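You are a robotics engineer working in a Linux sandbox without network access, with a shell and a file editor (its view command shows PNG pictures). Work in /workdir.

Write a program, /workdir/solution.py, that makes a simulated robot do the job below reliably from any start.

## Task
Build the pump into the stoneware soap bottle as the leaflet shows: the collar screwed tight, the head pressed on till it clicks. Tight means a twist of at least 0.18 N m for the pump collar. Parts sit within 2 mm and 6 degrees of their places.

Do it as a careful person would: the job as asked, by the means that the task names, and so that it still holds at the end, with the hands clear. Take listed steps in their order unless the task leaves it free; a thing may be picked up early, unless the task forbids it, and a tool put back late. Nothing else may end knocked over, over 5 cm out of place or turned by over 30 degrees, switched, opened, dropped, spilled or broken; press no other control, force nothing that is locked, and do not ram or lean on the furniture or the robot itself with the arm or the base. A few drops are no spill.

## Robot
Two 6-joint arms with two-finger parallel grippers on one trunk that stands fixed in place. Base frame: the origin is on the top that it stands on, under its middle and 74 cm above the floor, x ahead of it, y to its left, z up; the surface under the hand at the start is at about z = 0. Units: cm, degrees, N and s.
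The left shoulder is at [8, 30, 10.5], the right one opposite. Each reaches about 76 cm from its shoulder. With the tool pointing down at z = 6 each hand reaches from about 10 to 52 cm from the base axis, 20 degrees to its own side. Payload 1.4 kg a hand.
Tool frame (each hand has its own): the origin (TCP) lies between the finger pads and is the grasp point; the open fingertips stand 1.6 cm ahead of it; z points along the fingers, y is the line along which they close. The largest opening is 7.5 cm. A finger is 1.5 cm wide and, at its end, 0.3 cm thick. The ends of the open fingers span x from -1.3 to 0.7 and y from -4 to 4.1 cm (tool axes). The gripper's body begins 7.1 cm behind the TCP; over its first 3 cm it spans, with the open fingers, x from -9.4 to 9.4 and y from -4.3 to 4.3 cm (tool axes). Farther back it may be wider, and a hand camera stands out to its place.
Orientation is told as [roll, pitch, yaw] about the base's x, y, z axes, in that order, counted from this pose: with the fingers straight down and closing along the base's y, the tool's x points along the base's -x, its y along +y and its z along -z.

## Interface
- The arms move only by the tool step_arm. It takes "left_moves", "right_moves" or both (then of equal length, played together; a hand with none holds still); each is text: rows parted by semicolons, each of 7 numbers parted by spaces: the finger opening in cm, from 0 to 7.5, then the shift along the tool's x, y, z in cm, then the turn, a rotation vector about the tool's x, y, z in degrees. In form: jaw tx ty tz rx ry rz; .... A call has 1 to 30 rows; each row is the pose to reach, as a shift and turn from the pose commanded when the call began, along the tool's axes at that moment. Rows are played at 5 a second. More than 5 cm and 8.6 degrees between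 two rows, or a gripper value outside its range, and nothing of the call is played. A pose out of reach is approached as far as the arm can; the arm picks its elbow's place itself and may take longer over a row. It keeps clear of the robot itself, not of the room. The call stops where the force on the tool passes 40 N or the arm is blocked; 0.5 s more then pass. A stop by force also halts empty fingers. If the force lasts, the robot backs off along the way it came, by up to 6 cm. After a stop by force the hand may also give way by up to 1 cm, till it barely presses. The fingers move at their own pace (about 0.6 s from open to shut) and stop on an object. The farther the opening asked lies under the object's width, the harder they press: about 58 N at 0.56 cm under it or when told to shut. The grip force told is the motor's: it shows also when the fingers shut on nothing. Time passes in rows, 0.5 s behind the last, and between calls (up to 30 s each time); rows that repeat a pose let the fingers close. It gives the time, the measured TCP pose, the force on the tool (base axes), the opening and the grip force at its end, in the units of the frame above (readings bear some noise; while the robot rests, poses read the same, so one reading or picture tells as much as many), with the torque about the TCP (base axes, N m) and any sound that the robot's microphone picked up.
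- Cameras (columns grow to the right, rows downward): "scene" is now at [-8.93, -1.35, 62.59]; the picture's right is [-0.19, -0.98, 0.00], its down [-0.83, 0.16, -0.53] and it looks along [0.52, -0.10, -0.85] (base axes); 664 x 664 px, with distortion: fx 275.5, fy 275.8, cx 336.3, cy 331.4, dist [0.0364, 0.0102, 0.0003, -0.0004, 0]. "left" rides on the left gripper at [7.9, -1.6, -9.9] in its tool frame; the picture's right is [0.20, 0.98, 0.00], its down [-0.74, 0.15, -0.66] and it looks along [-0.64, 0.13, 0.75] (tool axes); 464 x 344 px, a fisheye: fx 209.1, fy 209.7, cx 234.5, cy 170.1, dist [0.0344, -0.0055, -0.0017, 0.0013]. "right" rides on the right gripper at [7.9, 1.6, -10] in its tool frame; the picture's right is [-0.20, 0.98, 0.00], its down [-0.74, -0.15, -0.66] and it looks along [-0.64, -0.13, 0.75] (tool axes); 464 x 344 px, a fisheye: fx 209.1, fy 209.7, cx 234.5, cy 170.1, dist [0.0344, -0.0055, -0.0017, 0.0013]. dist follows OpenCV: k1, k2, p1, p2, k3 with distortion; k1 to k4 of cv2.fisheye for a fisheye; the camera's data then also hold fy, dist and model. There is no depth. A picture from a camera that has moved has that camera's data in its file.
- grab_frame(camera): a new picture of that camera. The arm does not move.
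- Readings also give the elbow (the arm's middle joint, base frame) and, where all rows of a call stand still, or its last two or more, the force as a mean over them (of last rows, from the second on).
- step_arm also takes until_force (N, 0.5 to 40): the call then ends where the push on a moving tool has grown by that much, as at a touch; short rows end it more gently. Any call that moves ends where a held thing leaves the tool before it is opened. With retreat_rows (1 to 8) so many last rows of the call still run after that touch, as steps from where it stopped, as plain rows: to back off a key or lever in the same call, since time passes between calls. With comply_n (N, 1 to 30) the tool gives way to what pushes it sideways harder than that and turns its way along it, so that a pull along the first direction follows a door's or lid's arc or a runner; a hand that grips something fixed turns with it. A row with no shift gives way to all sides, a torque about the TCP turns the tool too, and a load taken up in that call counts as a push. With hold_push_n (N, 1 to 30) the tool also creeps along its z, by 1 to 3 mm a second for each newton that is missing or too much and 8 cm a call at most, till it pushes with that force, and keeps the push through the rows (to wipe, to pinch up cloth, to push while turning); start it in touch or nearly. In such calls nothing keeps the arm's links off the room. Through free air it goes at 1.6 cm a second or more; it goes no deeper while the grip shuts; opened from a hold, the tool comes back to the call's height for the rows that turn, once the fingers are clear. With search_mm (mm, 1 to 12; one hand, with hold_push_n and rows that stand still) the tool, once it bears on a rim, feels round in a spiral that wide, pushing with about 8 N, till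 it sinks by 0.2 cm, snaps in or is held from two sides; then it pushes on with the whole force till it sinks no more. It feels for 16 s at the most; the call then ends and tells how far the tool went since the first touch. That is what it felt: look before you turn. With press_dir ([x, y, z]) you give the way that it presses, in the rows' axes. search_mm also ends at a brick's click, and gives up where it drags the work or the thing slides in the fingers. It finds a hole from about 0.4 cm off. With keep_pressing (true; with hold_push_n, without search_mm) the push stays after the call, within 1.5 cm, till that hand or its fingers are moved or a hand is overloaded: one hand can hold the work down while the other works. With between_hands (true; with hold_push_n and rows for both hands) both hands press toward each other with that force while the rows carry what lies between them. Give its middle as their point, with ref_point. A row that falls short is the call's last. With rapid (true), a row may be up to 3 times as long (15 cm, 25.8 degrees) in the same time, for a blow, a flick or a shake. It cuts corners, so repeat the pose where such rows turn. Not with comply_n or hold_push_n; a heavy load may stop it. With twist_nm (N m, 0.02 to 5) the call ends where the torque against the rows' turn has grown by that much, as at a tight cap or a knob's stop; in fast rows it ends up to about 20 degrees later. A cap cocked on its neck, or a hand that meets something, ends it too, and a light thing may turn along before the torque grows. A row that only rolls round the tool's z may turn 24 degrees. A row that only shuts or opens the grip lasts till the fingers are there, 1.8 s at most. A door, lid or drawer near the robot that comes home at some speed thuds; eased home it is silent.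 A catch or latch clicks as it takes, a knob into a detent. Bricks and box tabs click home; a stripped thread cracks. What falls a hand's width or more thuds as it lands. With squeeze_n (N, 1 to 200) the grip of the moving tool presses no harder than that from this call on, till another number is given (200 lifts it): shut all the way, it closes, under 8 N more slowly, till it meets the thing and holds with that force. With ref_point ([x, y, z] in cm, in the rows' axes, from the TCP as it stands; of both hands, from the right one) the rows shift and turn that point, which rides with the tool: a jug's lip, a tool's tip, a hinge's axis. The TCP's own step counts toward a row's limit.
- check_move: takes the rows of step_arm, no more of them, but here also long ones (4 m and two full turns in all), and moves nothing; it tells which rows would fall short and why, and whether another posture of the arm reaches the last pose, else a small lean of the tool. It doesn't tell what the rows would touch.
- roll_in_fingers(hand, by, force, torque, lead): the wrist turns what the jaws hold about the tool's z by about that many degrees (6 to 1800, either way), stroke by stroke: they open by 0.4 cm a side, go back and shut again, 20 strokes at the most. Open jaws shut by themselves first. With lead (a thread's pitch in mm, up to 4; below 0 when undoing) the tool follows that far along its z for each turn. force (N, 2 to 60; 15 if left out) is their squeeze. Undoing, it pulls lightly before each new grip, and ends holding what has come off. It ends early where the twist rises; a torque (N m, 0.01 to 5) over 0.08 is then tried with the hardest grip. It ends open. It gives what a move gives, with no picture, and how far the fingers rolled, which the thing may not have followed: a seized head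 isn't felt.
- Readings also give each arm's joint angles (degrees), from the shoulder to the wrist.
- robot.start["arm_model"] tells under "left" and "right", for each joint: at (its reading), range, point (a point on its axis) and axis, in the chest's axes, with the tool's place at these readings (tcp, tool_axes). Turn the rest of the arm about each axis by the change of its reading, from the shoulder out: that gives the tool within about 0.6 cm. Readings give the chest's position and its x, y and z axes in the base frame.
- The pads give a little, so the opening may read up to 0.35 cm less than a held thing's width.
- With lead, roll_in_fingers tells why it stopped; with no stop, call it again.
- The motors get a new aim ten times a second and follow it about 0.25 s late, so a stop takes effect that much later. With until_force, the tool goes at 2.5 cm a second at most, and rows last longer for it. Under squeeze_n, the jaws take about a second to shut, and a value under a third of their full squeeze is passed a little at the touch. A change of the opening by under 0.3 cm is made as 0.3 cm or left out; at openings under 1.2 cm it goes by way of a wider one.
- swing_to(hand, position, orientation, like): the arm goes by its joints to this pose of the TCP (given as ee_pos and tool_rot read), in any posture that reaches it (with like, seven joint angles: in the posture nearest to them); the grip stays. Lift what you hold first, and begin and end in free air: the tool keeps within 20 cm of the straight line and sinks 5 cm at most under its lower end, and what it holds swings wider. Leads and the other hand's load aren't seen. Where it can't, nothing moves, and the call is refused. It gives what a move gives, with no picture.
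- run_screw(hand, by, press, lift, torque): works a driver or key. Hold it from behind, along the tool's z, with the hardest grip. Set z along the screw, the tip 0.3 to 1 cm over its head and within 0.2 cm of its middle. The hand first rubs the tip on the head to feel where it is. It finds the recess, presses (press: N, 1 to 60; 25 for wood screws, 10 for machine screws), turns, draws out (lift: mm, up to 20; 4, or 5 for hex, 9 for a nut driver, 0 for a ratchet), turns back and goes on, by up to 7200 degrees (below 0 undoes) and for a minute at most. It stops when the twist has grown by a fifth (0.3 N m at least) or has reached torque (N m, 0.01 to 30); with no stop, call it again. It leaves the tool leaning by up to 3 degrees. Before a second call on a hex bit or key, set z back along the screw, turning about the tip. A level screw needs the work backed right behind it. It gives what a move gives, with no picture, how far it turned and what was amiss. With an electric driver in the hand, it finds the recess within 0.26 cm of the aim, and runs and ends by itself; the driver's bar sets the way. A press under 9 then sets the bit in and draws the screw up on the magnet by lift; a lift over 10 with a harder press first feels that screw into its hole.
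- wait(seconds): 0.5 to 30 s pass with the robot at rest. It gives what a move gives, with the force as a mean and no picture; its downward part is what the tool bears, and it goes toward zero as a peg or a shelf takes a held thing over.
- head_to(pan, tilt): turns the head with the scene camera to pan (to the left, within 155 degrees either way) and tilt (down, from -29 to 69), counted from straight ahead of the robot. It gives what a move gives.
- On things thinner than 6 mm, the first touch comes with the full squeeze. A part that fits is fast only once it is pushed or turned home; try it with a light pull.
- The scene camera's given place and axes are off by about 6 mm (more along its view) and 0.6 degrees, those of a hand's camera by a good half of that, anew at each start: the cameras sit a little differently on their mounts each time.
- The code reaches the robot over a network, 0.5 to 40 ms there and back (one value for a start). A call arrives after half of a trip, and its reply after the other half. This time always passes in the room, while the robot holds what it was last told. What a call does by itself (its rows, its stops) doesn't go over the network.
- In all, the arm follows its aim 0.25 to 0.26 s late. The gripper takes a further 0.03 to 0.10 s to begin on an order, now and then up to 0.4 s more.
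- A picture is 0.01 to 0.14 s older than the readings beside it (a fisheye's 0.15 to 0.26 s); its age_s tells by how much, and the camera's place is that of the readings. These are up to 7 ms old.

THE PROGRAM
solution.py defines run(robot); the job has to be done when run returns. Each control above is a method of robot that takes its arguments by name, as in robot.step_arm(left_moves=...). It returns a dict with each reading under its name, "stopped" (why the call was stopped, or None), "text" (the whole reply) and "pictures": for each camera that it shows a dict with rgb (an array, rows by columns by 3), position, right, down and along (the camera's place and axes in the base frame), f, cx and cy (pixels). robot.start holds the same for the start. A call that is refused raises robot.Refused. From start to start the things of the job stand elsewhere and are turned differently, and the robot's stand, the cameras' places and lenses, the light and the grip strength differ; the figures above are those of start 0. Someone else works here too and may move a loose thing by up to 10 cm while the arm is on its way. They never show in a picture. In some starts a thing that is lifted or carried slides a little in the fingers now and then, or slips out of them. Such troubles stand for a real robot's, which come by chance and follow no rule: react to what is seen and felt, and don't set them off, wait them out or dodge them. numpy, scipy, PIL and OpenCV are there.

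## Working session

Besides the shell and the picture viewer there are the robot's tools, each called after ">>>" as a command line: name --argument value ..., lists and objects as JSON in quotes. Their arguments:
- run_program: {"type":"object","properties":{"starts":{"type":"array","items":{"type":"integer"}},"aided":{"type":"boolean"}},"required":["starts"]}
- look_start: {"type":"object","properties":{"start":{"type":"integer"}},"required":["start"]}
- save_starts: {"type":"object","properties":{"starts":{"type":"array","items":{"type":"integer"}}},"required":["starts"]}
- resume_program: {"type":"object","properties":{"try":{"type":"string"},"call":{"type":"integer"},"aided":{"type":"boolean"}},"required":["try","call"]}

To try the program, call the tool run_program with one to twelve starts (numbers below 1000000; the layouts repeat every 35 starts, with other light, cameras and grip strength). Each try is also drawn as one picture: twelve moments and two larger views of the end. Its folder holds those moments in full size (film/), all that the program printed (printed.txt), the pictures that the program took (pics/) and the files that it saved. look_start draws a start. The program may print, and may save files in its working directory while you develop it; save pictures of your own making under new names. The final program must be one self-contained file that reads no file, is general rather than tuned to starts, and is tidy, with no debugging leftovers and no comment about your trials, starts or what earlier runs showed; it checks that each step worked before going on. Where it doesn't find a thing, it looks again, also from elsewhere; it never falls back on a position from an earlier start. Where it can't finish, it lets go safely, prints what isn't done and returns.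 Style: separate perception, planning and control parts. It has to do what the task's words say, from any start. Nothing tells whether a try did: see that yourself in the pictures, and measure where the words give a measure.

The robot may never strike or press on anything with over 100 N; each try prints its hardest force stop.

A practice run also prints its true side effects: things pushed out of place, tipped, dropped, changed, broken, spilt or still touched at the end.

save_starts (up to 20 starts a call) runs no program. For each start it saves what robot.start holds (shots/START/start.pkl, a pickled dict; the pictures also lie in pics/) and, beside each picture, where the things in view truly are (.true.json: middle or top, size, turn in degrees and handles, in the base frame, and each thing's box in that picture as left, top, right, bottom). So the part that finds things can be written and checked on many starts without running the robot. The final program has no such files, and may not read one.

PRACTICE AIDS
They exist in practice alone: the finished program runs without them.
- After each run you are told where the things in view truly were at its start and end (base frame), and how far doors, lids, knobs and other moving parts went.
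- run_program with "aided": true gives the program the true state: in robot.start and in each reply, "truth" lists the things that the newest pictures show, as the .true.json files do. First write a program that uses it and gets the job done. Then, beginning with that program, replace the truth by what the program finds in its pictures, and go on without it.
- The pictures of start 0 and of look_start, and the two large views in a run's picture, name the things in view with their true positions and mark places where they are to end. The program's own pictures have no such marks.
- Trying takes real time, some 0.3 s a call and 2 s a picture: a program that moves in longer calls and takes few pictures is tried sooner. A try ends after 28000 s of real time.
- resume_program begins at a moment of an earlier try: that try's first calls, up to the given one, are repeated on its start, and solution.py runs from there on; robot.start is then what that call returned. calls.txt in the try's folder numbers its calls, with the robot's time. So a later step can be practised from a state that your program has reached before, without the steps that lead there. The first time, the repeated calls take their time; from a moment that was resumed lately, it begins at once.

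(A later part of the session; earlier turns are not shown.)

```bash
cd /workdir; cat src/32_calibration.py src/34_eyes.py src/40_planning.py src/42_survey.py
```

```text
# ======================================================================================
# PERCEPTION 2: where the hands and their cameras truly are
# ======================================================================================

CAMERA_MOUNT = {"left": pose([7.91, -1.64, -10.0], rot([-34.36, -27.96, 74.69])),
                "right": pose([7.88, 1.63, -9.92], rot([-29.50, -36.24, 96.81]))}
STIFFNESS = np.array([1.4, 1.4, 1.4, 0.17, 0.17, 0.17])  # N m a degree
PLAY_TORQUE = np.array([0.3, 0.3, 0.3, 0.1, 0.1, 0.1])  # N m that take up a joint's play


def weight_torques(hand, q):
    points, axes, tool = chain(hand, q)
    middles = np.vstack([points[0], (points[1:4] + points[2:5]) / 2, points[4], apply(tool, [-3.5, 0, -9])])
    masses = np.triu(np.tile([0, 1.47, 0.98, 0.47, 0.4, 0.7], (6, 1)))
    levers = masses @ middles - masses.sum(1, keepdims=True) * points
    return (np.cross(levers, -0.0981 * UP) * axes).sum(1)


class Calibration:
    """Learns from pictures of the board how an arm differs from its readings: the seat of its
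    base and of its camera, and each joint's offset, sag and play. `lag` is command less reading."""

    MEAN = np.r_[0, 0, -0.2, 0, -0.8, np.zeros(8), 0.4, -0.4, 0, 0, 0,
                 0, 0.02, 0.02, 0.3, 0.24, 0.2, 0.15, 0.15, 0.1, 0.15, 0.2, 0.27]
    DEVIATION = np.r_[3, 2, 1.5, 0.4, 0.5, 0.7, 0.45, 0.35, 0.5, [0.3] * 3, 0.5, 0.8, 0.7, 3.5, 2.0, 3.0,
                      0.01, 0.05, 0.08, 0.18, 0.15, 0.1, 0.06, 0.1, 0.08, 0.07, 0.07, 0.1]
    START_DOUBT = np.array([0.9, 0.6, 0.2])  # how far the TCP may be from its first reading

    def __init__(self, hand, start):
        self.hand, self.start = hand, start
        self.values = self.MEAN.copy()
        self.sightings, self.finger_sightings = [], []
        self._solve()

    @property
    def base(self):
        return pose(shoulder(self.hand) + self.values[:3], rot(self.values[3:6])) @ pose(-shoulder(self.hand))

    @property
    def mount(self):
        return moved(CAMERA_MOUNT[self.hand], self.values[6:12])

    def _terms(self, q, lag):
        weight = weight_torques(self.hand, q)
        return np.hstack([np.eye(6), np.diag(weight), np.diag(np.tanh((weight - STIFFNESS * lag) / PLAY_TORQUE))])

    def errors(self, q, lag):
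        """True joint angles less their readings."""
        return self._terms(q, lag) @ self.values[12:]

    def tool(self, q, lag):
        return self.base @ forward(self.hand, q + self.errors(q, lag))

    def _riding(self, q, terms, seat):
        """The pose of something seated on the tool, its rates by the values, and its scatter."""
        points, axes, tool = chain(self.hand, q + terms @ self.values[12:])
        base = self.base
        points, axes, tool = apply(base, points), axes @ base[:3, :3].T, base @ tool
        place = tool @ seat
        by_joint = twists_about(axes, points, place[:3, 3])
        rates = np.hstack([np.eye(6, 3), twists_about(np.eye(3), points[:1], place[:3, 3]),
                           np.kron(np.eye(2), tool[:3, :3]), by_joint @ terms])
        return place, rates, by_joint @ by_joint.T * 0.07 ** 2 + spread(0.015, 0.03)

    def camera(self, q, lag):
        """The camera's pose and its covariance."""
        camera, rates, scatter = self._riding(q, self._terms(q, lag), self.mount)
        return camera, rates @ self.cov @ rates.T + scatter

    @staticmethod
    def _evidence(picture, expected, cov):
        """What a fit has added to a camera's expected pose: a matrix and a vector of information."""
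        before = np.linalg.inv(cov)
        return picture.pose, np.linalg.inv(picture.cov) - before, before @ difference(picture.pose, expected)

    def learn_board(self, q, lag, picture, expected, cov):
        self.sightings.append((q, self._terms(q, lag), *self._evidence(picture, expected, cov)))
        self._solve()

    def learn_fingers(self, picture, expected, cov):
        self.finger_sightings.append(self._evidence(picture, expected, cov))
        self._solve()

    def _solve(self):
        for _ in range(3 if len(self.sightings) < 8 else 1):
            information = np.diag(self.DEVIATION ** -2.0)
            pull = information @ (self.MEAN - self.values)
            tool, rates, _ = self._riding(self.start, self._terms(self.start, 0), np.eye(4))
            rates[:, 6:12] = 0
            weighted = rates[:3].T / self.START_DOUBT ** 2
            information += weighted @ rates[:3]
            pull += weighted @ (forward(self.hand, self.start) - tool)[:3, 3]
            for seen, matrix, vector in self.finger_sightings:
                share = 1 / len(self.finger_sightings)
                information[6:12, 6:12] += share * matrix
                pull[6:12] += share * (vector - matrix @ difference(self.mount, seen))
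            for q, terms, seen, matrix, vector in self.sightings:
                camera, rates, scatter = self._riding(q, terms, self.mount)
                soften = np.linalg.inv(np.eye(6) + matrix @ scatter)
                force = soften @ (vector - matrix @ difference(camera, seen))
                trust = 1 if len(self.sightings) < 8 else 1 / (1 + force @ scatter @ force / 15)
                information += trust * rates.T @ soften @ matrix @ rates
                pull += trust * rates.T @ force
            self.cov = np.linalg.inv(information)
            self.values = self.values + self.cov @ pull


class Eyes:
    """Takes pictures and pins each of them to the board, whose place defines the world."""

    def __init__(self, link):
        self.link, self.arms = link, link.arms
        self.room = None
        self.scene = None

    def find_board(self, picture):
        """The largest blue patch on the table, as a board with its long side facing the robot."""
        x, y = np.meshgrid(np.arange(5, 65, 0.25), np.arange(-45, 45, 0.25), indexing="ij")
        colours = picture.sample(picture.project(np.stack([x, y, np.full_like(x, BOARD_TOP)], -1)))
        blue = (blueness(colours) > 0.04) & (colours.max(-1) > 50)
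        blue = cv2.morphologyEx(blue.astype(np.uint8), cv2.MORPH_OPEN, np.ones((9, 9)))
        count, labels, stats, _ = cv2.connectedComponentsWithStats(blue)
        if count < 2:
            return None
        patch = labels == 1 + stats[1:, cv2.CC_STAT_AREA].argmax()
        middle, size, turn = cv2.minAreaRect(np.column_stack([x[patch], y[patch]]).astype(np.float32))
        turn = wrap(2 * (turn + 90 * (size[0] > size[1]))) / 2
        board = Thing(BOARD, pose([*middle, 0], rot_z(turn)), spread([2, 2, 0], [0, 0, 5]))
        fit([board], [picture], (10, 6, 4, 2, 2))
        board.cov = spread(0, 0)
        return board if board.support > 0.3 else None

    def look(self, camera):
        return self.develop(camera, self.link.call("grab_frame", camera=camera)["pictures"][camera])

    def develop(self, camera, data):
        picture = Picture(data)
        picture.camera = camera
        arm = self.arms.get(camera)
        if arm:
            arm.reading = backward(camera, picture.pose @ inverse(CAMERA_MOUNT[camera]))
            arm.true_to(None)
            picture.pose, picture.cov = arm.calibration.camera(arm.reading, arm.lag)
        elif self.scene is not None and np.allclose(self.scene[0], picture.pose, atol=0.05):
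            picture.pose, picture.cov = self.scene[1], self.scene[2] + spread(0.02, 0.02)
        given, cov = picture.pose, picture.cov
        picture.screens = [each.standing for each in self.arms.values()]
        doubt = 3.6 * np.sqrt(4 * np.trace(cov[:3, :3]) + np.trace(cov[3:, 3:]))
        reaches = (30, 20, 10, 5, 3, 2) if doubt > 2.5 and arm else (10, 5, 3, 2) if doubt > 1.2 else (5, 2)
        board = self.room.board
        fit([board], [picture], reaches, self.room.obstacles())
        if board.support * board.points < 20:
            picture.pose, picture.cov = given, cov
        elif arm:
            arm.calibration.learn_board(arm.reading, arm.lag, picture, given, cov)
            arm.update()
        else:
            self.scene = Picture(data).pose, picture.pose, picture.cov
        if arm:
            arm.true_to(picture.pose @ inverse(arm.calibration.mount))
        picture.screens = [each.standing for each in self.arms.values()]
        return picture

    def learn_fingers(self, picture):
        """Corrects the camera's seat on the hand by where the empty fingers show."""
        arm = self.arms[picture.camera]
        fingers = Thing(finger_pair(arm.gap), np.eye(4), spread(0.02, 0.2))
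        view = copy.copy(picture)
        expected, cov = arm.calibration.mount, spread(0.25, 0.25)
        view.pose, view.cov, view.screens = expected, cov, []
        fit([fingers], [view], (8, 5, 3, 2))
        if fingers.support > 0.4:
            arm.calibration.learn_fingers(view, expected, cov)
            arm.update()


# ======================================================================================
# PLANNING 1: what is in the way, routes round it, and places to look from
# ======================================================================================


class Room:
    """All that is known to stand on the table."""

    FLOOR_ALLOWANCE = 0.3  # the fingers may come this much nearer to what things rest on

    def __init__(self, board):
        self.board = board
        self.fixtures = [Thing(kind, board.pose @ pose([*at, BOARD_TOP]), spread(0, 0)) for kind, at in FIXTURES]
        self.things = {}
        self.built = ["bottle"]
        self.leaflet = board.pose @ pose([17.5, 0, 0], rot_y(20))

    def obstacles(self, skip=()):
        return [thing for thing in (*self.fixtures, *self.things.values()) if thing not in skip]

    def floor(self, points):
        """Height of the board or the table under these points."""
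        return BOARD_TOP * (np.abs(apply(inverse(self.board.pose), points)[..., :2]) < BOARD_HALF).all(-1)

    def clearance(self, spheres, skip=()):
        centres, radii = spheres[:, :3], spheres[:, 3]
        gaps = np.minimum(centres[:, 2], self.board.distance(centres)) + self.FLOOR_ALLOWANCE
        gaps = np.minimum(gaps, -apply(inverse(self.leaflet), centres)[:, 0])
        gaps = np.minimum(gaps, np.hypot(centres[:, 0], centres[:, 1]) - 5.5)
        gaps = np.minimum(gaps, np.maximum(47 - np.abs(centres[:, 1]), centres[:, 2] - 28))
        foot = np.hypot(centres[:, 0] - 6, np.abs(centres[:, 1]) - 30)
        gaps = np.minimum(gaps, np.maximum(foot - 7.5, centres[:, 2] - 15))
        least = (gaps - radii).min()
        for thing in self.obstacles(skip):
            middle = apply(thing.pose, thing.kind.middle)
            near = np.linalg.norm(centres - middle, axis=1) - radii - thing.kind.radius < min(least, 4)
            if near.any():
                least = min(least, (thing.distance(centres[near]) - radii[near]).min())
        return min(least, 4)


def spheres_apart(a, b):
    return (cdist(a[:, :3], b[:, :3]) - a[:, 3:] - b[:, 3]).min()


class Planner:
    """Finds postures and routes. Joint angles here are true ones, not readings."""

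    def __init__(self, room, arms):
        self.room, self.arms = room, arms
        self.random = np.random.default_rng(0)

    def margin(self, hand, q):
        """Degrees to the nearest end of a joint's range."""
        return -99.0 if q is None else joint_margin(q - self.arms[hand].calibration.values[12:18])

    def joints(self, hand, tool, margin=2.0):
        q = backward(hand, inverse(self.arms[hand].base) @ tool)
        return q if self.margin(hand, q) >= margin else None

    def clearance(self, hand, q, gap=None, skip=(), others=None):
        """The least distance of an arm from anything; others are figures in place of the other arm."""
        arm = self.arms[hand]
        figure = arm.figure(q, gap)
        least = min(self.room.clearance(figure.spheres, (arm.held, *skip)),
                    spheres_apart(figure.spheres[:-len(figure.links)], figure.upper_arm[:-1]))
        for other in [self.arms[OTHER[hand]].standing] if others is None else others:
            if least > 0:
                least = min(least, spheres_apart(figure.spheres, np.vstack([other.spheres, other.upper_arm])) - 0.8)
        return least

    def crowding(self, hand, q):
        """A cost for coming near anything with more than the fingertips."""
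        arm = self.arms[hand]
        spheres = Figure(hand, arm.base, q, 3).spheres
        return max(0, 1.8 - self.room.clearance(spheres[spheres[:, 3] > 0.7], [arm.held]))

    def route(self, hand, goal, need=2.0):
        """Joint angles to pass on the way to goal, or None. Near its ends a route may be as tight as they are."""
        start = self.arms[hand].angles
        ends = [(end, min(self.clearance(hand, end), need) - 0.25) for end in (start, goal)]

        def roomy(q):
            return self.clearance(hand, q) >= min(need, *[tight + 0.06 * sweep(q - end) for end, tight in ends])

        def open_way(a, b):
            shares = np.linspace(0, 1, int(sweep(b - a) / 2.0) + 3)[1:-1]
            return all(roomy(a + share * (b - a)) for share in self.random.permutation(shares))

        if open_way(start, goal):
            return [goal]
        trees = [[start]], [[goal]]
        for attempt in range(400):
            share = np.clip(self.random.uniform(-0.3, 1.3), 0, 1)
            scatter = self.random.uniform(0.2, 1) * min(28, 7 + attempt / 5)
            via = start + (goal - start) * share + scatter * (self.random.normal(size=6) - [0, 0.8, 0.8, 0, 0, 0])
            if self.margin(hand, via) < 3 or not roomy(via):
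                continue
            ways = []
            for tree in trees:
                near = [tree[0], *sorted(tree[1:], key=lambda way: np.abs(way[-1] - via).sum())[:2]]
                way = next((way + [via] for way in near if open_way(way[-1], via)), None)
                if way:
                    tree.append(way)
                    ways.append(way)
            if len(ways) == 2:
                return ways[0][1:] + ways[1][-2::-1]
        return None

    def _posture_looking(self, hand, eye, target):
        """A random posture with the camera at eye and the target in the free part of its picture."""
        mount = self.arms[hand].calibration.mount
        ray = mount[:3, :3] @ rot_y(self.random.uniform(-28, 28)) @ rot_x(self.random.uniform(8, 28)) @ UP
        sight = unit(target - eye)
        turn = rot(sight * self.random.uniform(-180, 180)) @ rot_between(ray, sight)
        return self.joints(hand, pose(eye - turn @ mount[:3, 3], turn), 4)

    def lookouts(self, hand, target, distances, elevations, need=1.5, count=25, tries=1500, avoid=None):
        """Up to count postures, each with its camera's place, that look at a target. They keep
        clear of the other arm: as it stands, or else in all the figures given."""
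        found = []
        for _ in range(tries):
            way = rot_z(self.random.uniform(-180, 180)) @ rot_y(-self.random.uniform(*elevations))
            eye = target + way[:, 0] * self.random.uniform(*distances)
            q = self._posture_looking(hand, eye, target)
            if q is not None and q[2] > -48 and self.clearance(hand, q, others=avoid) >= need:
                found.append((q, eye))
                if len(found) == count:
                    break
        return found

    def rest(self, hand):
        return self.joints(hand, pose([27, 31 * SIDE[hand], 19], tool_axes(-12 * SIDE[hand], 22)), -10)


def survey_postures(planner, hand, count):
    """Postures from which a hand's camera shows its side of the table from several directions."""
    room, arm = planner.room, planner.arms[hand]
    grid = np.stack(np.meshgrid(np.arange(-22, 18, 3.0), SIDE[hand] * np.arange(-8, 29, 3.0), [1.5]), -1)
    spots = apply(room.board.pose, grid.reshape(-1, 3))
    options = []
    for _ in range(10):
        for spot in planner.random.permutation(spots)[:14]:
            for q, eye in planner.lookouts(hand, spot, (19, 28), (45, 85), need=3.5, count=1, tries=25):
                figure = arm.figure(q, 1.0)
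                if figure.tool[2, 3] < 9:
                    continue
                rays = (spots - eye) @ (figure.tool @ arm.calibration.mount)[:3, :3]
                seen = (np.abs(unit(rays)[:, 1]) < 0.66) & (unit(rays)[:, 2] > 0.55) & ~figure.hides(eye, spots)
                for thing in room.obstacles():
                    seen &= ~thing.hides(eye, spots + UP)
                options.append((q, seen * np.minimum(1, (eye[2] * 24 / (rays ** 2).sum(1))), unit(eye - spots)))
        if len(options) > 70:
            break
    chosen, covered = [], np.zeros(len(spots))

    def gain(option):
        novelty = np.min([np.ones(len(spots))] + [np.maximum(np.linalg.norm(option[2] - old[2], axis=1) / 0.5,
                                                             old[1] == 0) for old in chosen], axis=0)
        return option[1] * novelty

    while options and len(chosen) < count:
        best = options.pop(int(np.argmax([gain(option) @ np.exp(-covered) for option in options])))
        covered += gain(best)
        chosen.append(best)
    order = [arm.angles]
    while chosen:
        order.append(chosen.pop(int(np.argmin([np.abs(option[0] - order[-1]).max() for option in chosen])))[0])
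    return order[1:]
```

```bash
cd /workdir; cat src/44_grasps.py src/50_control.py src/60_work.py
```

```text
# ======================================================================================
# PLANNING 2: the steps of the leaflet, and how to take hold of each part for them
# ======================================================================================

PAD = np.array([0.05, 0, 1.0])  # the middle of a fingertip
PAD_CORNERS = np.array([[0.65, 0, 1.6], [-0.55, 0, 1.6]])


class Step:
    """A part's way into the bottle. All heights are those of its origin over the bottle's foot.

    grip: the height on the part at which it is pinched, its width there, how far the fingers may
    reach below that, and the squeeze. guide: the thing that it is lined up with. gates: where it
    is lined up on the way down, as (height, point of the part to centre, tolerance)."""

    def __init__(self, kind, grip, guide, gates, release, seat):
        self.kind, self.name, self.guide = kind, kind.name, guide
        self.height, self.width, self.overhang, self.squeeze = grip
        self.gates, self.release, self.seat = gates, release, seat

    def hold(self, spin, lean):
        """The tool's pose in the part's frame."""
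        axes = tool_axes(spin, lean)
        down = -axes[2]
        pad = PAD + down * (((PAD_CORNERS - PAD) @ down).max() - self.overhang)
        return pose(UP * self.height - axes @ pad, axes)


STEPS = [Step(GASKET, (0.14, 2.92, 0.38, 3), "bottle", [(11.5, 0, 0.2), (10.72, 0, 0.07)], 10.72, 10.4),
         Step(BARREL, (9.85, 2.9, 0.55, 15), "bottle", [(12.0, 0, 0.3), (6.0, 5.5, 0.12)], 1.7, 1.0),
         Step(BALL, (0, 1.2, 0.4, 6), "barrel", [(13.3, 0, 0.25), (12.45, 0, 0.12)], 12.45, 7.4),
         Step(SPRING, (1.7, 1.45, 0.55, 4), "barrel", [(12.8, 0, 0.2), (12.0, 0, 0.045)], 11.0, 8.1),
         Step(PISTON, (3.0, 0.98, 0.8, 10), "barrel", [(12.8, 0, 0.2), (12.0, 0, 0.04)], 10.45, 10.3),
         Step(COLLAR, (1.7, 3.76, 0.85, 20), "barrel", [(15.0, 0, 0.3), (12.2, 2.0, 0.05)], 10.2, 9.2),
         Step(HEAD, (1.6, 2.56, 0.6, 15), "piston", [(14.9, 0, 0.2), (14.15, 0, 0.035)], 13.5, 13.0)]


class Way:
    """One way to take a part and to bring it to its goal."""

    def __init__(self, hand, hold, opening, rise, cost):
        self.hand, self.hold, self.opening, self.rise, self.cost = hand, hold, opening, rise, cost


class Grasps:
    """Chooses hand, direction and lean of a grip so that both ends of a carry are within reach."""

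    SPINS, LEANS = np.arange(0, 360, 15), np.arange(-90, 91, 7.5)

    def __init__(self, planner):
        self.planner, self.room = planner, planner.room

    def strain(self, hand, tools, gap, need, skip=()):
        """How awkward the worst of these poses is; infinite if one can't be taken."""
        postures = [self.planner.joints(hand, tool, 3) for tool in tools]
        if any(q is None for q in postures):
            return np.inf
        worst = 0
        for q in postures:
            room = self.planner.clearance(hand, q, gap, skip, others=())
            if room < need:
                return np.inf
            worst = max(worst, max(0, 12 - self.planner.margin(hand, q)) / 6 + max(0, -42 - q[2]) / 8
                        + 4 * max(0, need + 0.35 - room) + self.planner.crowding(hand, q))
        return worst

    def taking(self, hand, step, thing, hold):
        """The strain of taking a part with this hold, the opening to use and the height to come from."""
        tool = thing.pose @ hold
        if tool[2, 2] > -0.4 or self.planner.joints(hand, tool, 3) is None:
            return np.inf, 0, 0
        shut = gripper_spheres(hand, step.width)
        if (thing.distance(apply(tool, shut[:, :3])) - shut[:, 3]).min() < -0.06:
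            return np.inf, 0, 0
        top = apply(thing.pose, thing.kind.shell)[:, 2].max()
        rise = max(2.2, top - apply(tool, PAD_CORNERS)[:, 2].min() + 1.2)
        tools = [shifted(tool, UP * rise * share) for share in (0, 0.4, 1)]
        for spare, cost in ((1.3, 0), (0.8, 1.0)):
            strain = self.strain(hand, tools, step.width + spare, 0.35, [thing])
            if strain < np.inf:
                return strain + cost, step.width + spare, rise
        return np.inf, 0, 0

    def fitting(self, hand, step, hold):
        """The least strain of bringing a part held thus into the bottle, and the part's turn for it."""
        foot = self.room.things["bottle"].position
        heights = sorted({step.gates[0][0] + 1, step.gates[-1][0], step.release})
        mates = [self.room.things[name] for name in self.room.built]
        spins = self.SPINS - heading(-hold[:3, 1]) + 90
        return min((self.strain(hand, [pose(foot + UP * z, rot_z(spin)) @ hold for z in heights], step.width + 1,
                                0.35, [*mates, self.room.things[step.name]]), spin) for spin in spins)

    def ways(self, step, thing, hands=tuple(SIDE)):
        """All ways from where the part lies straight into the bottle, the best first."""
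        found = []
        for hand in hands:
            for lean in self.LEANS:
                fitting = None
                for spin in self.SPINS:
                    hold = step.hold(spin, lean)
                    strain, opening, rise = self.taking(hand, step, thing, hold)
                    if strain < np.inf:
                        fitting = self.fitting(hand, step, hold)[0] if fitting is None else fitting
                        if fitting == np.inf:
                            break
                        tool = thing.pose @ hold
                        askew = abs(tool[2, 1]) * 4 + angle_between(tool[:3, 2], -UP) / 90
                        found.append(Way(hand, hold, opening, rise, strain + fitting + askew))
        return sorted(found, key=lambda way: way.cost)


# ======================================================================================
# CONTROL: moving soft arms with sticky joints to where they are wanted
# ======================================================================================


class Trouble(Exception):
    """A step did not work."""


class Arm(Body):
    """One arm. It keeps count of the pose commanded, since the robot's rows are relative to it."""

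    FRICTION = np.array([0.45, 0.7, 0.9, 0.88, 0.72, 0.6])  # degrees by which a moving joint trails
    JERK = np.array([0.11, 0.14, 0.16, 0.14, 0.15, 0.17])  # scatter of a small step, degrees

    def __init__(self, link, hand, start):
        self.link, self.hand = link, hand
        self.calibration = Calibration(hand, self._joints_in(start))
        self.friction = self.FRICTION.copy()
        self.command, self.jaw = None, 7.5
        self.held, self.truing = None, np.eye(4)
        self.note(start)

    def _joints_in(self, reply):
        """The joint angles of a reply, refined by the TCP's place, which is told more finely."""
        side = SIDE[self.hand]
        q = (np.delete(reply[self.hand + "_joint angles"], 2) - [0, 0, 90, 0, 90, 0]) * [-side, 1, 1, 1, side, -side]
        points, axes, tool = chain(self.hand, q)
        rates = twists_about(axes, points, tool[:3, 3])[:3]
        miss = reply[self.hand + "_ee_pos"] - tool[:3, 3]
        return q + rates.T @ np.linalg.solve(rates @ rates.T + 0.05 * np.eye(3), miss)

    def note(self, reply):
        self.reading = self._joints_in(reply)
        self.gap = reply[self.hand + "_finger_gap"]
        self.force = np.array(reply[self.hand + "_contact_force"])
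        self.moment = np.array(reply[self.hand + "_moment"])
        if self.command is None:
            self.command, self.counted = self.reading, False
        self.update()

    def update(self):
        self.lag = self.command - self.reading
        self.base = self.truing @ self.calibration.base
        self.angles = self.reading + self.calibration.errors(self.reading, self.lag)
        self.standing = self.figure(self.angles)
        self.tool = self.seat = self.standing.tool

    def true_to(self, tool=None):
        """Takes the tool to be where a picture has just shown it; with None, forgets that."""
        self.truing = np.eye(4) if tool is None else tool @ inverse(self.tool) @ self.truing
        self.update()

    def figure(self, q, gap=None):
        load = None
        if self.held is not None:
            shell = apply(self.held.seat, self.held.kind.shell)
            load = np.pad(shell, ((0, 0), (0, 1)), constant_values=0.1)
        return Figure(self.hand, self.base, q, self.gap if gap is None else gap, load)

    def recount(self):
        """In free air: gives the arm an absolute command, so that the count is right again."""
        tool = forward(self.hand, self.reading)
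        turn = Rotation.from_matrix(tool[:3, :3] @ TOOL_DOWN).as_euler("xyz", degrees=True)
        self.command, self.counted = self.reading, True
        if self.link.call("swing_to", hand=self.hand, position=tool[:3, 3].tolist(), orientation=turn.tolist()) is None:
            self.counted = False

    def play(self, commands, **options):
        """Plays joint commands as rows; tells whether all of them were played."""
        rows = []
        for command in commands:
            last = rows[-1] if rows else self.command
            step = difference(forward(self.hand, command), forward(self.hand, last))
            count = int(max(np.linalg.norm(step[:3]) / 3.6, np.linalg.norm(step[3:]) / 7.2)) + 1
            rows += list(np.linspace(last, command, count + 1)[1:])
        for first in range(0, len(rows), 30):
            back = inverse(forward(self.hand, self.command))
            steps = [back @ forward(self.hand, row) for row in rows[first:first + 30]]
            text = ";".join(" ".join(f"{v:.4f}" for v in (self.jaw, *t[:3, 3], *rotvec(t))) for t in steps)
            before, self.command = self.command, rows[first:first + 30][-1]
            reply = self.link.call("step_arm", **{self.hand + "_moves": text}, **options)
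            if reply is None:
                self.command = before
                self.update()
                return False
            if reply["stopped"] or "out of reach" in reply["text"]:
                self.command = None
                self.note(reply)
                return False
        return True

    def _command_for(self, angles, lag):
        reading = angles - self.calibration.errors(angles - self.calibration.values[12:18], lag)
        return np.clip(reading + lag, JOINT_LOW, JOINT_HIGH)

    def follow(self, path, pace=2.5, hold=1, **options):
        """Moves through joint angles, pace cm a row, each joint led by as much as it trails."""
        commands, last, lag, start = [], self.angles, self.lag, self.reading
        for angles in path:
            count = int(sweep(angles - last) / 1.75 / pace) + 1
            for point in np.linspace(last, angles, count + 1)[1:]:
                lag = np.clip(lag + 6 * (angles - last) / count, -self.friction, self.friction)
                commands.append(self._command_for(point, lag))
            last = angles
        done = self.play(commands + commands[-1:] * hold, **options)
        if done:
            steady = (np.abs(self.reading - start) > 3) & (np.abs(lag) == self.friction)
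            self.friction += 0.08 * steady * np.clip(self.lag * np.sign(lag) - self.friction, -0.4, 0.4)
        return done

    def line(self, target, pace=0.8, **options):
        """Moves the tool along a straight line."""
        start, back = self.tool, inverse(self.base)
        way = difference(target, start)
        count = int(max(np.linalg.norm(way[:3]) / 0.5, np.linalg.norm(way[3:]) / 4) / max(1, pace / 0.5)) + 1
        path = [backward(self.hand, back @ moved(start, way * k / count)) for k in range(1, count + 1)]
        return all(q is not None for q in path) and self.follow(path, pace=max(pace, 1.5), **options)

    def rates(self, point):
        """How a point of the tool moves, and the tool turns, for one degree of each joint."""
        points, axes, _ = chain(self.hand, self.angles)
        return twists_about(axes @ self.base[:3, :3].T, apply(self.base, points), point)

    def shift(self, step, run_up=0.0, **options):
        """Turns some joints by step and lets the others rest. A stuck joint can't make a very
        small step, so it may first go back by run_up."""
        way = np.sign(step)
        lag = np.where(way == 0, np.clip(self.lag, -0.3 * self.friction, 0.3 * self.friction), 0.9 * way * self.friction)
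        goal = self._command_for(self.angles + step, lag)
        back = goal - way * (np.abs(step) < run_up) * (np.abs(step) + run_up + 1.8 * self.friction)
        return self.play([back, back, goal, goal, goal][2 * np.array_equal(back, goal):], **options)

    def dip(self, depth, **options):
        """Lowers the tool by the shoulder alone: its arc is nearly upright, and adds no scatter sideways."""
        return self.shift(np.eye(6)[1] * depth / -self.rates(self.position)[2, 1], **options)

    def nudge(self, twist, point, gauge):
        """One small step that moves a point of the tool by twist. Every joint that breaks loose
        adds scatter, so it uses the set of joints that is expected to leave the least error."""
        rates, wanted = gauge @ self.rates(point), gauge @ twist
        scatter = self.JERK ** 2 * (rates ** 2).sum(0) + 0.02
        best = np.inf, None
        for choice in range(1, 64):
            used = choice >> np.arange(6) & 1
            part = rates * used
            step = np.linalg.solve(part.T @ part + 0.05 * np.eye(6), part.T @ wanted)
            cost = ((part @ step - wanted) ** 2).sum() + scatter @ used + 0.05 * step @ step
            if cost < best[0]:
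                best = cost, step
        return self.shift(best[1], run_up=0.3)

    def gauge(self, across, upright, turn):
        """Weighs an error of the tool against these tolerances; across is taken across the shoulder's arc."""
        arc = self.rates(self.position)[:3, 1]
        return block_diag(np.vstack([np.c_[np.eye(2), -arc[:2] / arc[2]] / across, UP / upright]), np.eye(3) / turn)

    def miss(self, target, point):
        """The twist that takes a point (in the tool's frame) to where target has it."""
        return np.r_[apply(target, point) - apply(self.tool, point), difference(target, self.tool)[3:]]

    def settle(self, target, point, gauge, tries=8):
        """Nudges the tool till it is at target as gauge counts."""
        for _ in range(tries):
            twist = self.miss(target, point)
            if np.linalg.norm(gauge @ twist) < 1 or not self.nudge(twist, apply(self.tool, point), gauge):
                break
        return np.linalg.norm(gauge @ self.miss(target, point)) < 1

    def fingers(self, opening, squeeze=None, rows=2):
        self.jaw = float(np.clip(opening, 0, 7.5))
        return self.play([self.command] * rows, **({} if squeeze is None else {"squeeze_n": squeeze}))


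class Link:
    """The connection to the robot; it passes each reply's readings on to the arms."""

    def __init__(self, robot):
        self.robot = robot
        self.arms = {hand: Arm(self, hand, robot.start) for hand in SIDE}
        self.heard = ""

    def call(self, name, **arguments):
        """The reply, or None if the robot refused."""
        try:
            reply = getattr(self.robot, name)(**arguments)
        except self.robot.Refused:
            return None
        if "left_ee_pos" in reply:
            self.heard += reply["text"]
            for arm in self.arms.values():
                arm.note(reply)
        return reply


def note(*words):
    pass


class Worker:
    """Moves the arms about, looks at things, takes parts and puts them in."""

    def __init__(self, link, eyes):
        self.link, self.arms, self.eyes, self.room = link, link.arms, eyes, eyes.room
        self.things = self.room.things
        self.planner = Planner(self.room, self.arms)
        self.grasps = Grasps(self.planner)

    def travel(self, arm, goal):
        other = self.arms[OTHER[arm.hand]]
        for _ in range(3):
            if not arm.counted:
                arm.recount()
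            route = self.planner.route(arm.hand, goal) if self.planner.clearance(arm.hand, goal) > 0.3 else None
            if route is None and np.abs(other.angles - self.planner.rest(other.hand)).max() > 5:
                self.park(other)
            elif route and arm.follow(route, pace=3.5, hold=2):
                return
        raise Trouble(f"the {arm.hand} arm finds no way")

    def park(self, arm):
        route = self.planner.route(arm.hand, self.planner.rest(arm.hand))
        if route:
            arm.follow(route, pace=3.5)

    def make_room(self, hand, tools, gap):
        """Parks the other arm if it is near any of these poses."""
        other = self.arms[OTHER[hand]]
        figures = [self.arms[hand].figure(self.planner.joints(hand, tool, -9), gap) for tool in tools]
        if min(spheres_apart(figure.spheres, other.standing.spheres) for figure in figures) < 6:
            self.park(other)

    def measure(self, things, hands, doubts, reaches=(6, 4, 3, 2, 2)):
        pictures = [self.eyes.look(hand) for hand in hands]
        for thing, doubt in zip(things, doubts):
            thing.cov = doubt
        fit(things, pictures, reaches, self.room.obstacles(things))
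        for arm in self.arms.values():
            if arm.held in things:
                arm.grasp = inverse(arm.tool) @ arm.held.pose
        note("measured", things, pictures)
        return pictures

    def examine(self, arm, thing):
        """A close look at a loose part from above."""
        middle = apply(thing.pose, thing.kind.middle)
        spots = self.planner.lookouts(arm.hand, middle, (12, 17), (45, 80), 2.0, 12, avoid=())
        spots = [spot for spot in spots if not any(other.hides(spot[1], middle[None]).any()
                                                   for other in self.room.obstacles([thing]))]
        if spots:
            self.travel(arm, min(spots, key=lambda spot: sweep(spot[0] - arm.angles))[0])
            if thing.kind is not BALL:
                self.measure([thing], [arm.hand], [spread([0.15, 0.15, 0.04], 1.5)])

    def take(self, step, way):
        arm, thing = self.arms[way.hand], self.things[step.name]
        self.make_room(way.hand, [thing.pose @ way.hold], way.opening)
        self.examine(arm, thing)
        arm.fingers(way.opening, 200)
        self.travel(arm, self.planner.joints(arm.hand, shifted(thing.pose @ way.hold, UP * way.rise), 0))
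        if thing.kind is BALL:
            self.eyes.look(arm.hand)
        else:
            self.measure([thing], [arm.hand], [thing.cov + spread(0.04, 0.3)], (4, 3, 2))
        tool = thing.pose @ way.hold
        arm.line(shifted(tool, UP * 0.35))
        arm.settle(tool, PAD, np.array([0.1, 0.1, 0.09]))
        note("before grip", step, arm, tool)
        arm.fingers(0, step.squeeze, 8)
        note("gripped", step, arm, tool)
        grasp = inverse(arm.tool) @ thing.pose
        grasp[1, 3] -= apply(grasp, UP * step.height)[1]
        arm.held, arm.grasp = thing, grasp
        arm.line(shifted(arm.tool, UP * (way.rise + 1)))
        note("lifted", step, arm, tool)
        if abs(arm.gap - step.width) > 0.6:
            raise Trouble(f"the {step.name} is not in the fingers")
        return arm

    def goal(self, arm, step, height, spin=None):
        """The tool's pose that has the held part in line with its guide, at this height."""
        guide, foot = self.things[step.guide], self.things["bottle"].position
        mouth = apply(guide.pose, UP * guide.kind.shell[:, 2].max())
        axis = self.things["bottle"].axis
        turn = rot_between(arm.held.axis, axis) @ arm.held.pose[:3, :3] if spin is None else rot_z(spin)
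        return pose(mouth + axis * (height - (mouth - foot) @ axis), turn) @ inverse(arm.grasp)

    def post(self, arm, step, spin):
        """Sends the other hand to where its camera sees the part go in from the side."""
        other = self.arms[OTHER[arm.hand]]
        heights = step.gates[0][0] + 2, step.gates[-1][0], step.release
        figures = [arm.figure(self.planner.joints(arm.hand, self.goal(arm, step, z, spin), -9)) for z in heights]
        guide = self.things[step.guide]
        mouth = apply(guide.pose, UP * guide.kind.shell[:, 2].max())
        ring = mouth + np.array([rot_z(turn)[:, 0] * 0.9 + UP * z for turn in range(0, 360, 45) for z in (0, 0.5)])
        own = unit(((figures[1].tool @ arm.calibration.mount)[:3, 3] - mouth)[:2])

        def worth(spot):
            q, eye = spot
            seen = ~figures[1].hides(eye, ring) & ~other.figure(q).hides(eye, ring)
            across = abs(np.cross([*own, 0], unit((eye - mouth) * [1, 1, 0]))[2])
            return (0.2 + across) * seen.mean() ** 2 / np.linalg.norm(eye - mouth)

        spots = self.planner.lookouts(other.hand, mouth, (8.5, 14), (15, 40), 2.2, 30, 3000, figures)
        if not spots:
            raise Trouble("there is no place to watch from")
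        self.travel(other, max(spots, key=worth)[0])
        return other

    def sight(self, arm, step, first=False):
        """Measures the held part against what is built, with both cameras."""
        mates = [self.things[name] for name in dict.fromkeys(("bottle", step.guide))]
        doubts = [spread([0.15, 0.15, 0.05], [0.3, 0.3, 0])] + [spread([0.1, 0.1, 0.06], 0.4)] * (len(mates) - 1)
        if arm.held.kind is BALL:
            return self.measure(mates, SIDE, doubts, (5, 3, 2, 2))
        held = spread(0.2, 2.5) if first else spread(0.1, 0.8)
        return self.measure([arm.held, *mates], SIDE, [held, *doubts], (7, 5, 3, 2, 2) if first else (4, 3, 2, 2))

    def line_up(self, arm, step, gate, first):
        height, centre, tolerance = gate
        point = apply(arm.grasp, UP * centre)
        within = np.array([tolerance, tolerance, max(0.08, tolerance)])
        for attempt in range(8):
            self.sight(arm, step, first and not attempt)
            goal, point = self.goal(arm, step, height), apply(arm.grasp, UP * centre)
            off = apply(arm.tool, point) - apply(goal, point)
            note("gate", step, arm, goal, off)
            if np.linalg.norm(off / within) < 1 and np.linalg.norm(difference(goal, arm.tool)[3:]) < 2:
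                return
            arm.settle(goal, point, 0.8 * within, 5)
        note("gate failed", step, arm, goal, off)

    def bring(self, arm, step):
        strain, spin = self.grasps.fitting(arm.hand, step, inverse(arm.grasp))
        if strain == np.inf:
            raise Trouble(f"the {step.name} is held too awkwardly")
        other = self.post(arm, step, spin)
        mates = [self.things[name] for name in dict.fromkeys(("bottle", step.guide))]
        self.measure(mates, [other.hand], [spread([0.2, 0.2, 0.04], [0.2, 0.2, 0])] * len(mates))
        self.travel(arm, self.planner.joints(arm.hand, self.goal(arm, step, step.gates[0][0] + 1.5, spin), 0))
        for gate in step.gates:
            arm.line(self.goal(arm, step, gate[0] + 0.15))
            self.line_up(arm, step, gate, gate is step.gates[0])

    def let_go(self, arm, step):
        thing, arm.held = arm.held, None
        arm.fingers(step.width + 1, rows=4)
        arm.line(shifted(arm.tool, UP * 3))
        bottle = self.things["bottle"]
        thing.pose = pose(apply(bottle.pose, UP * step.seat), rot_between(thing.axis, bottle.axis) @ thing.pose[:3, :3])
        self.room.built.append(step.name)
```

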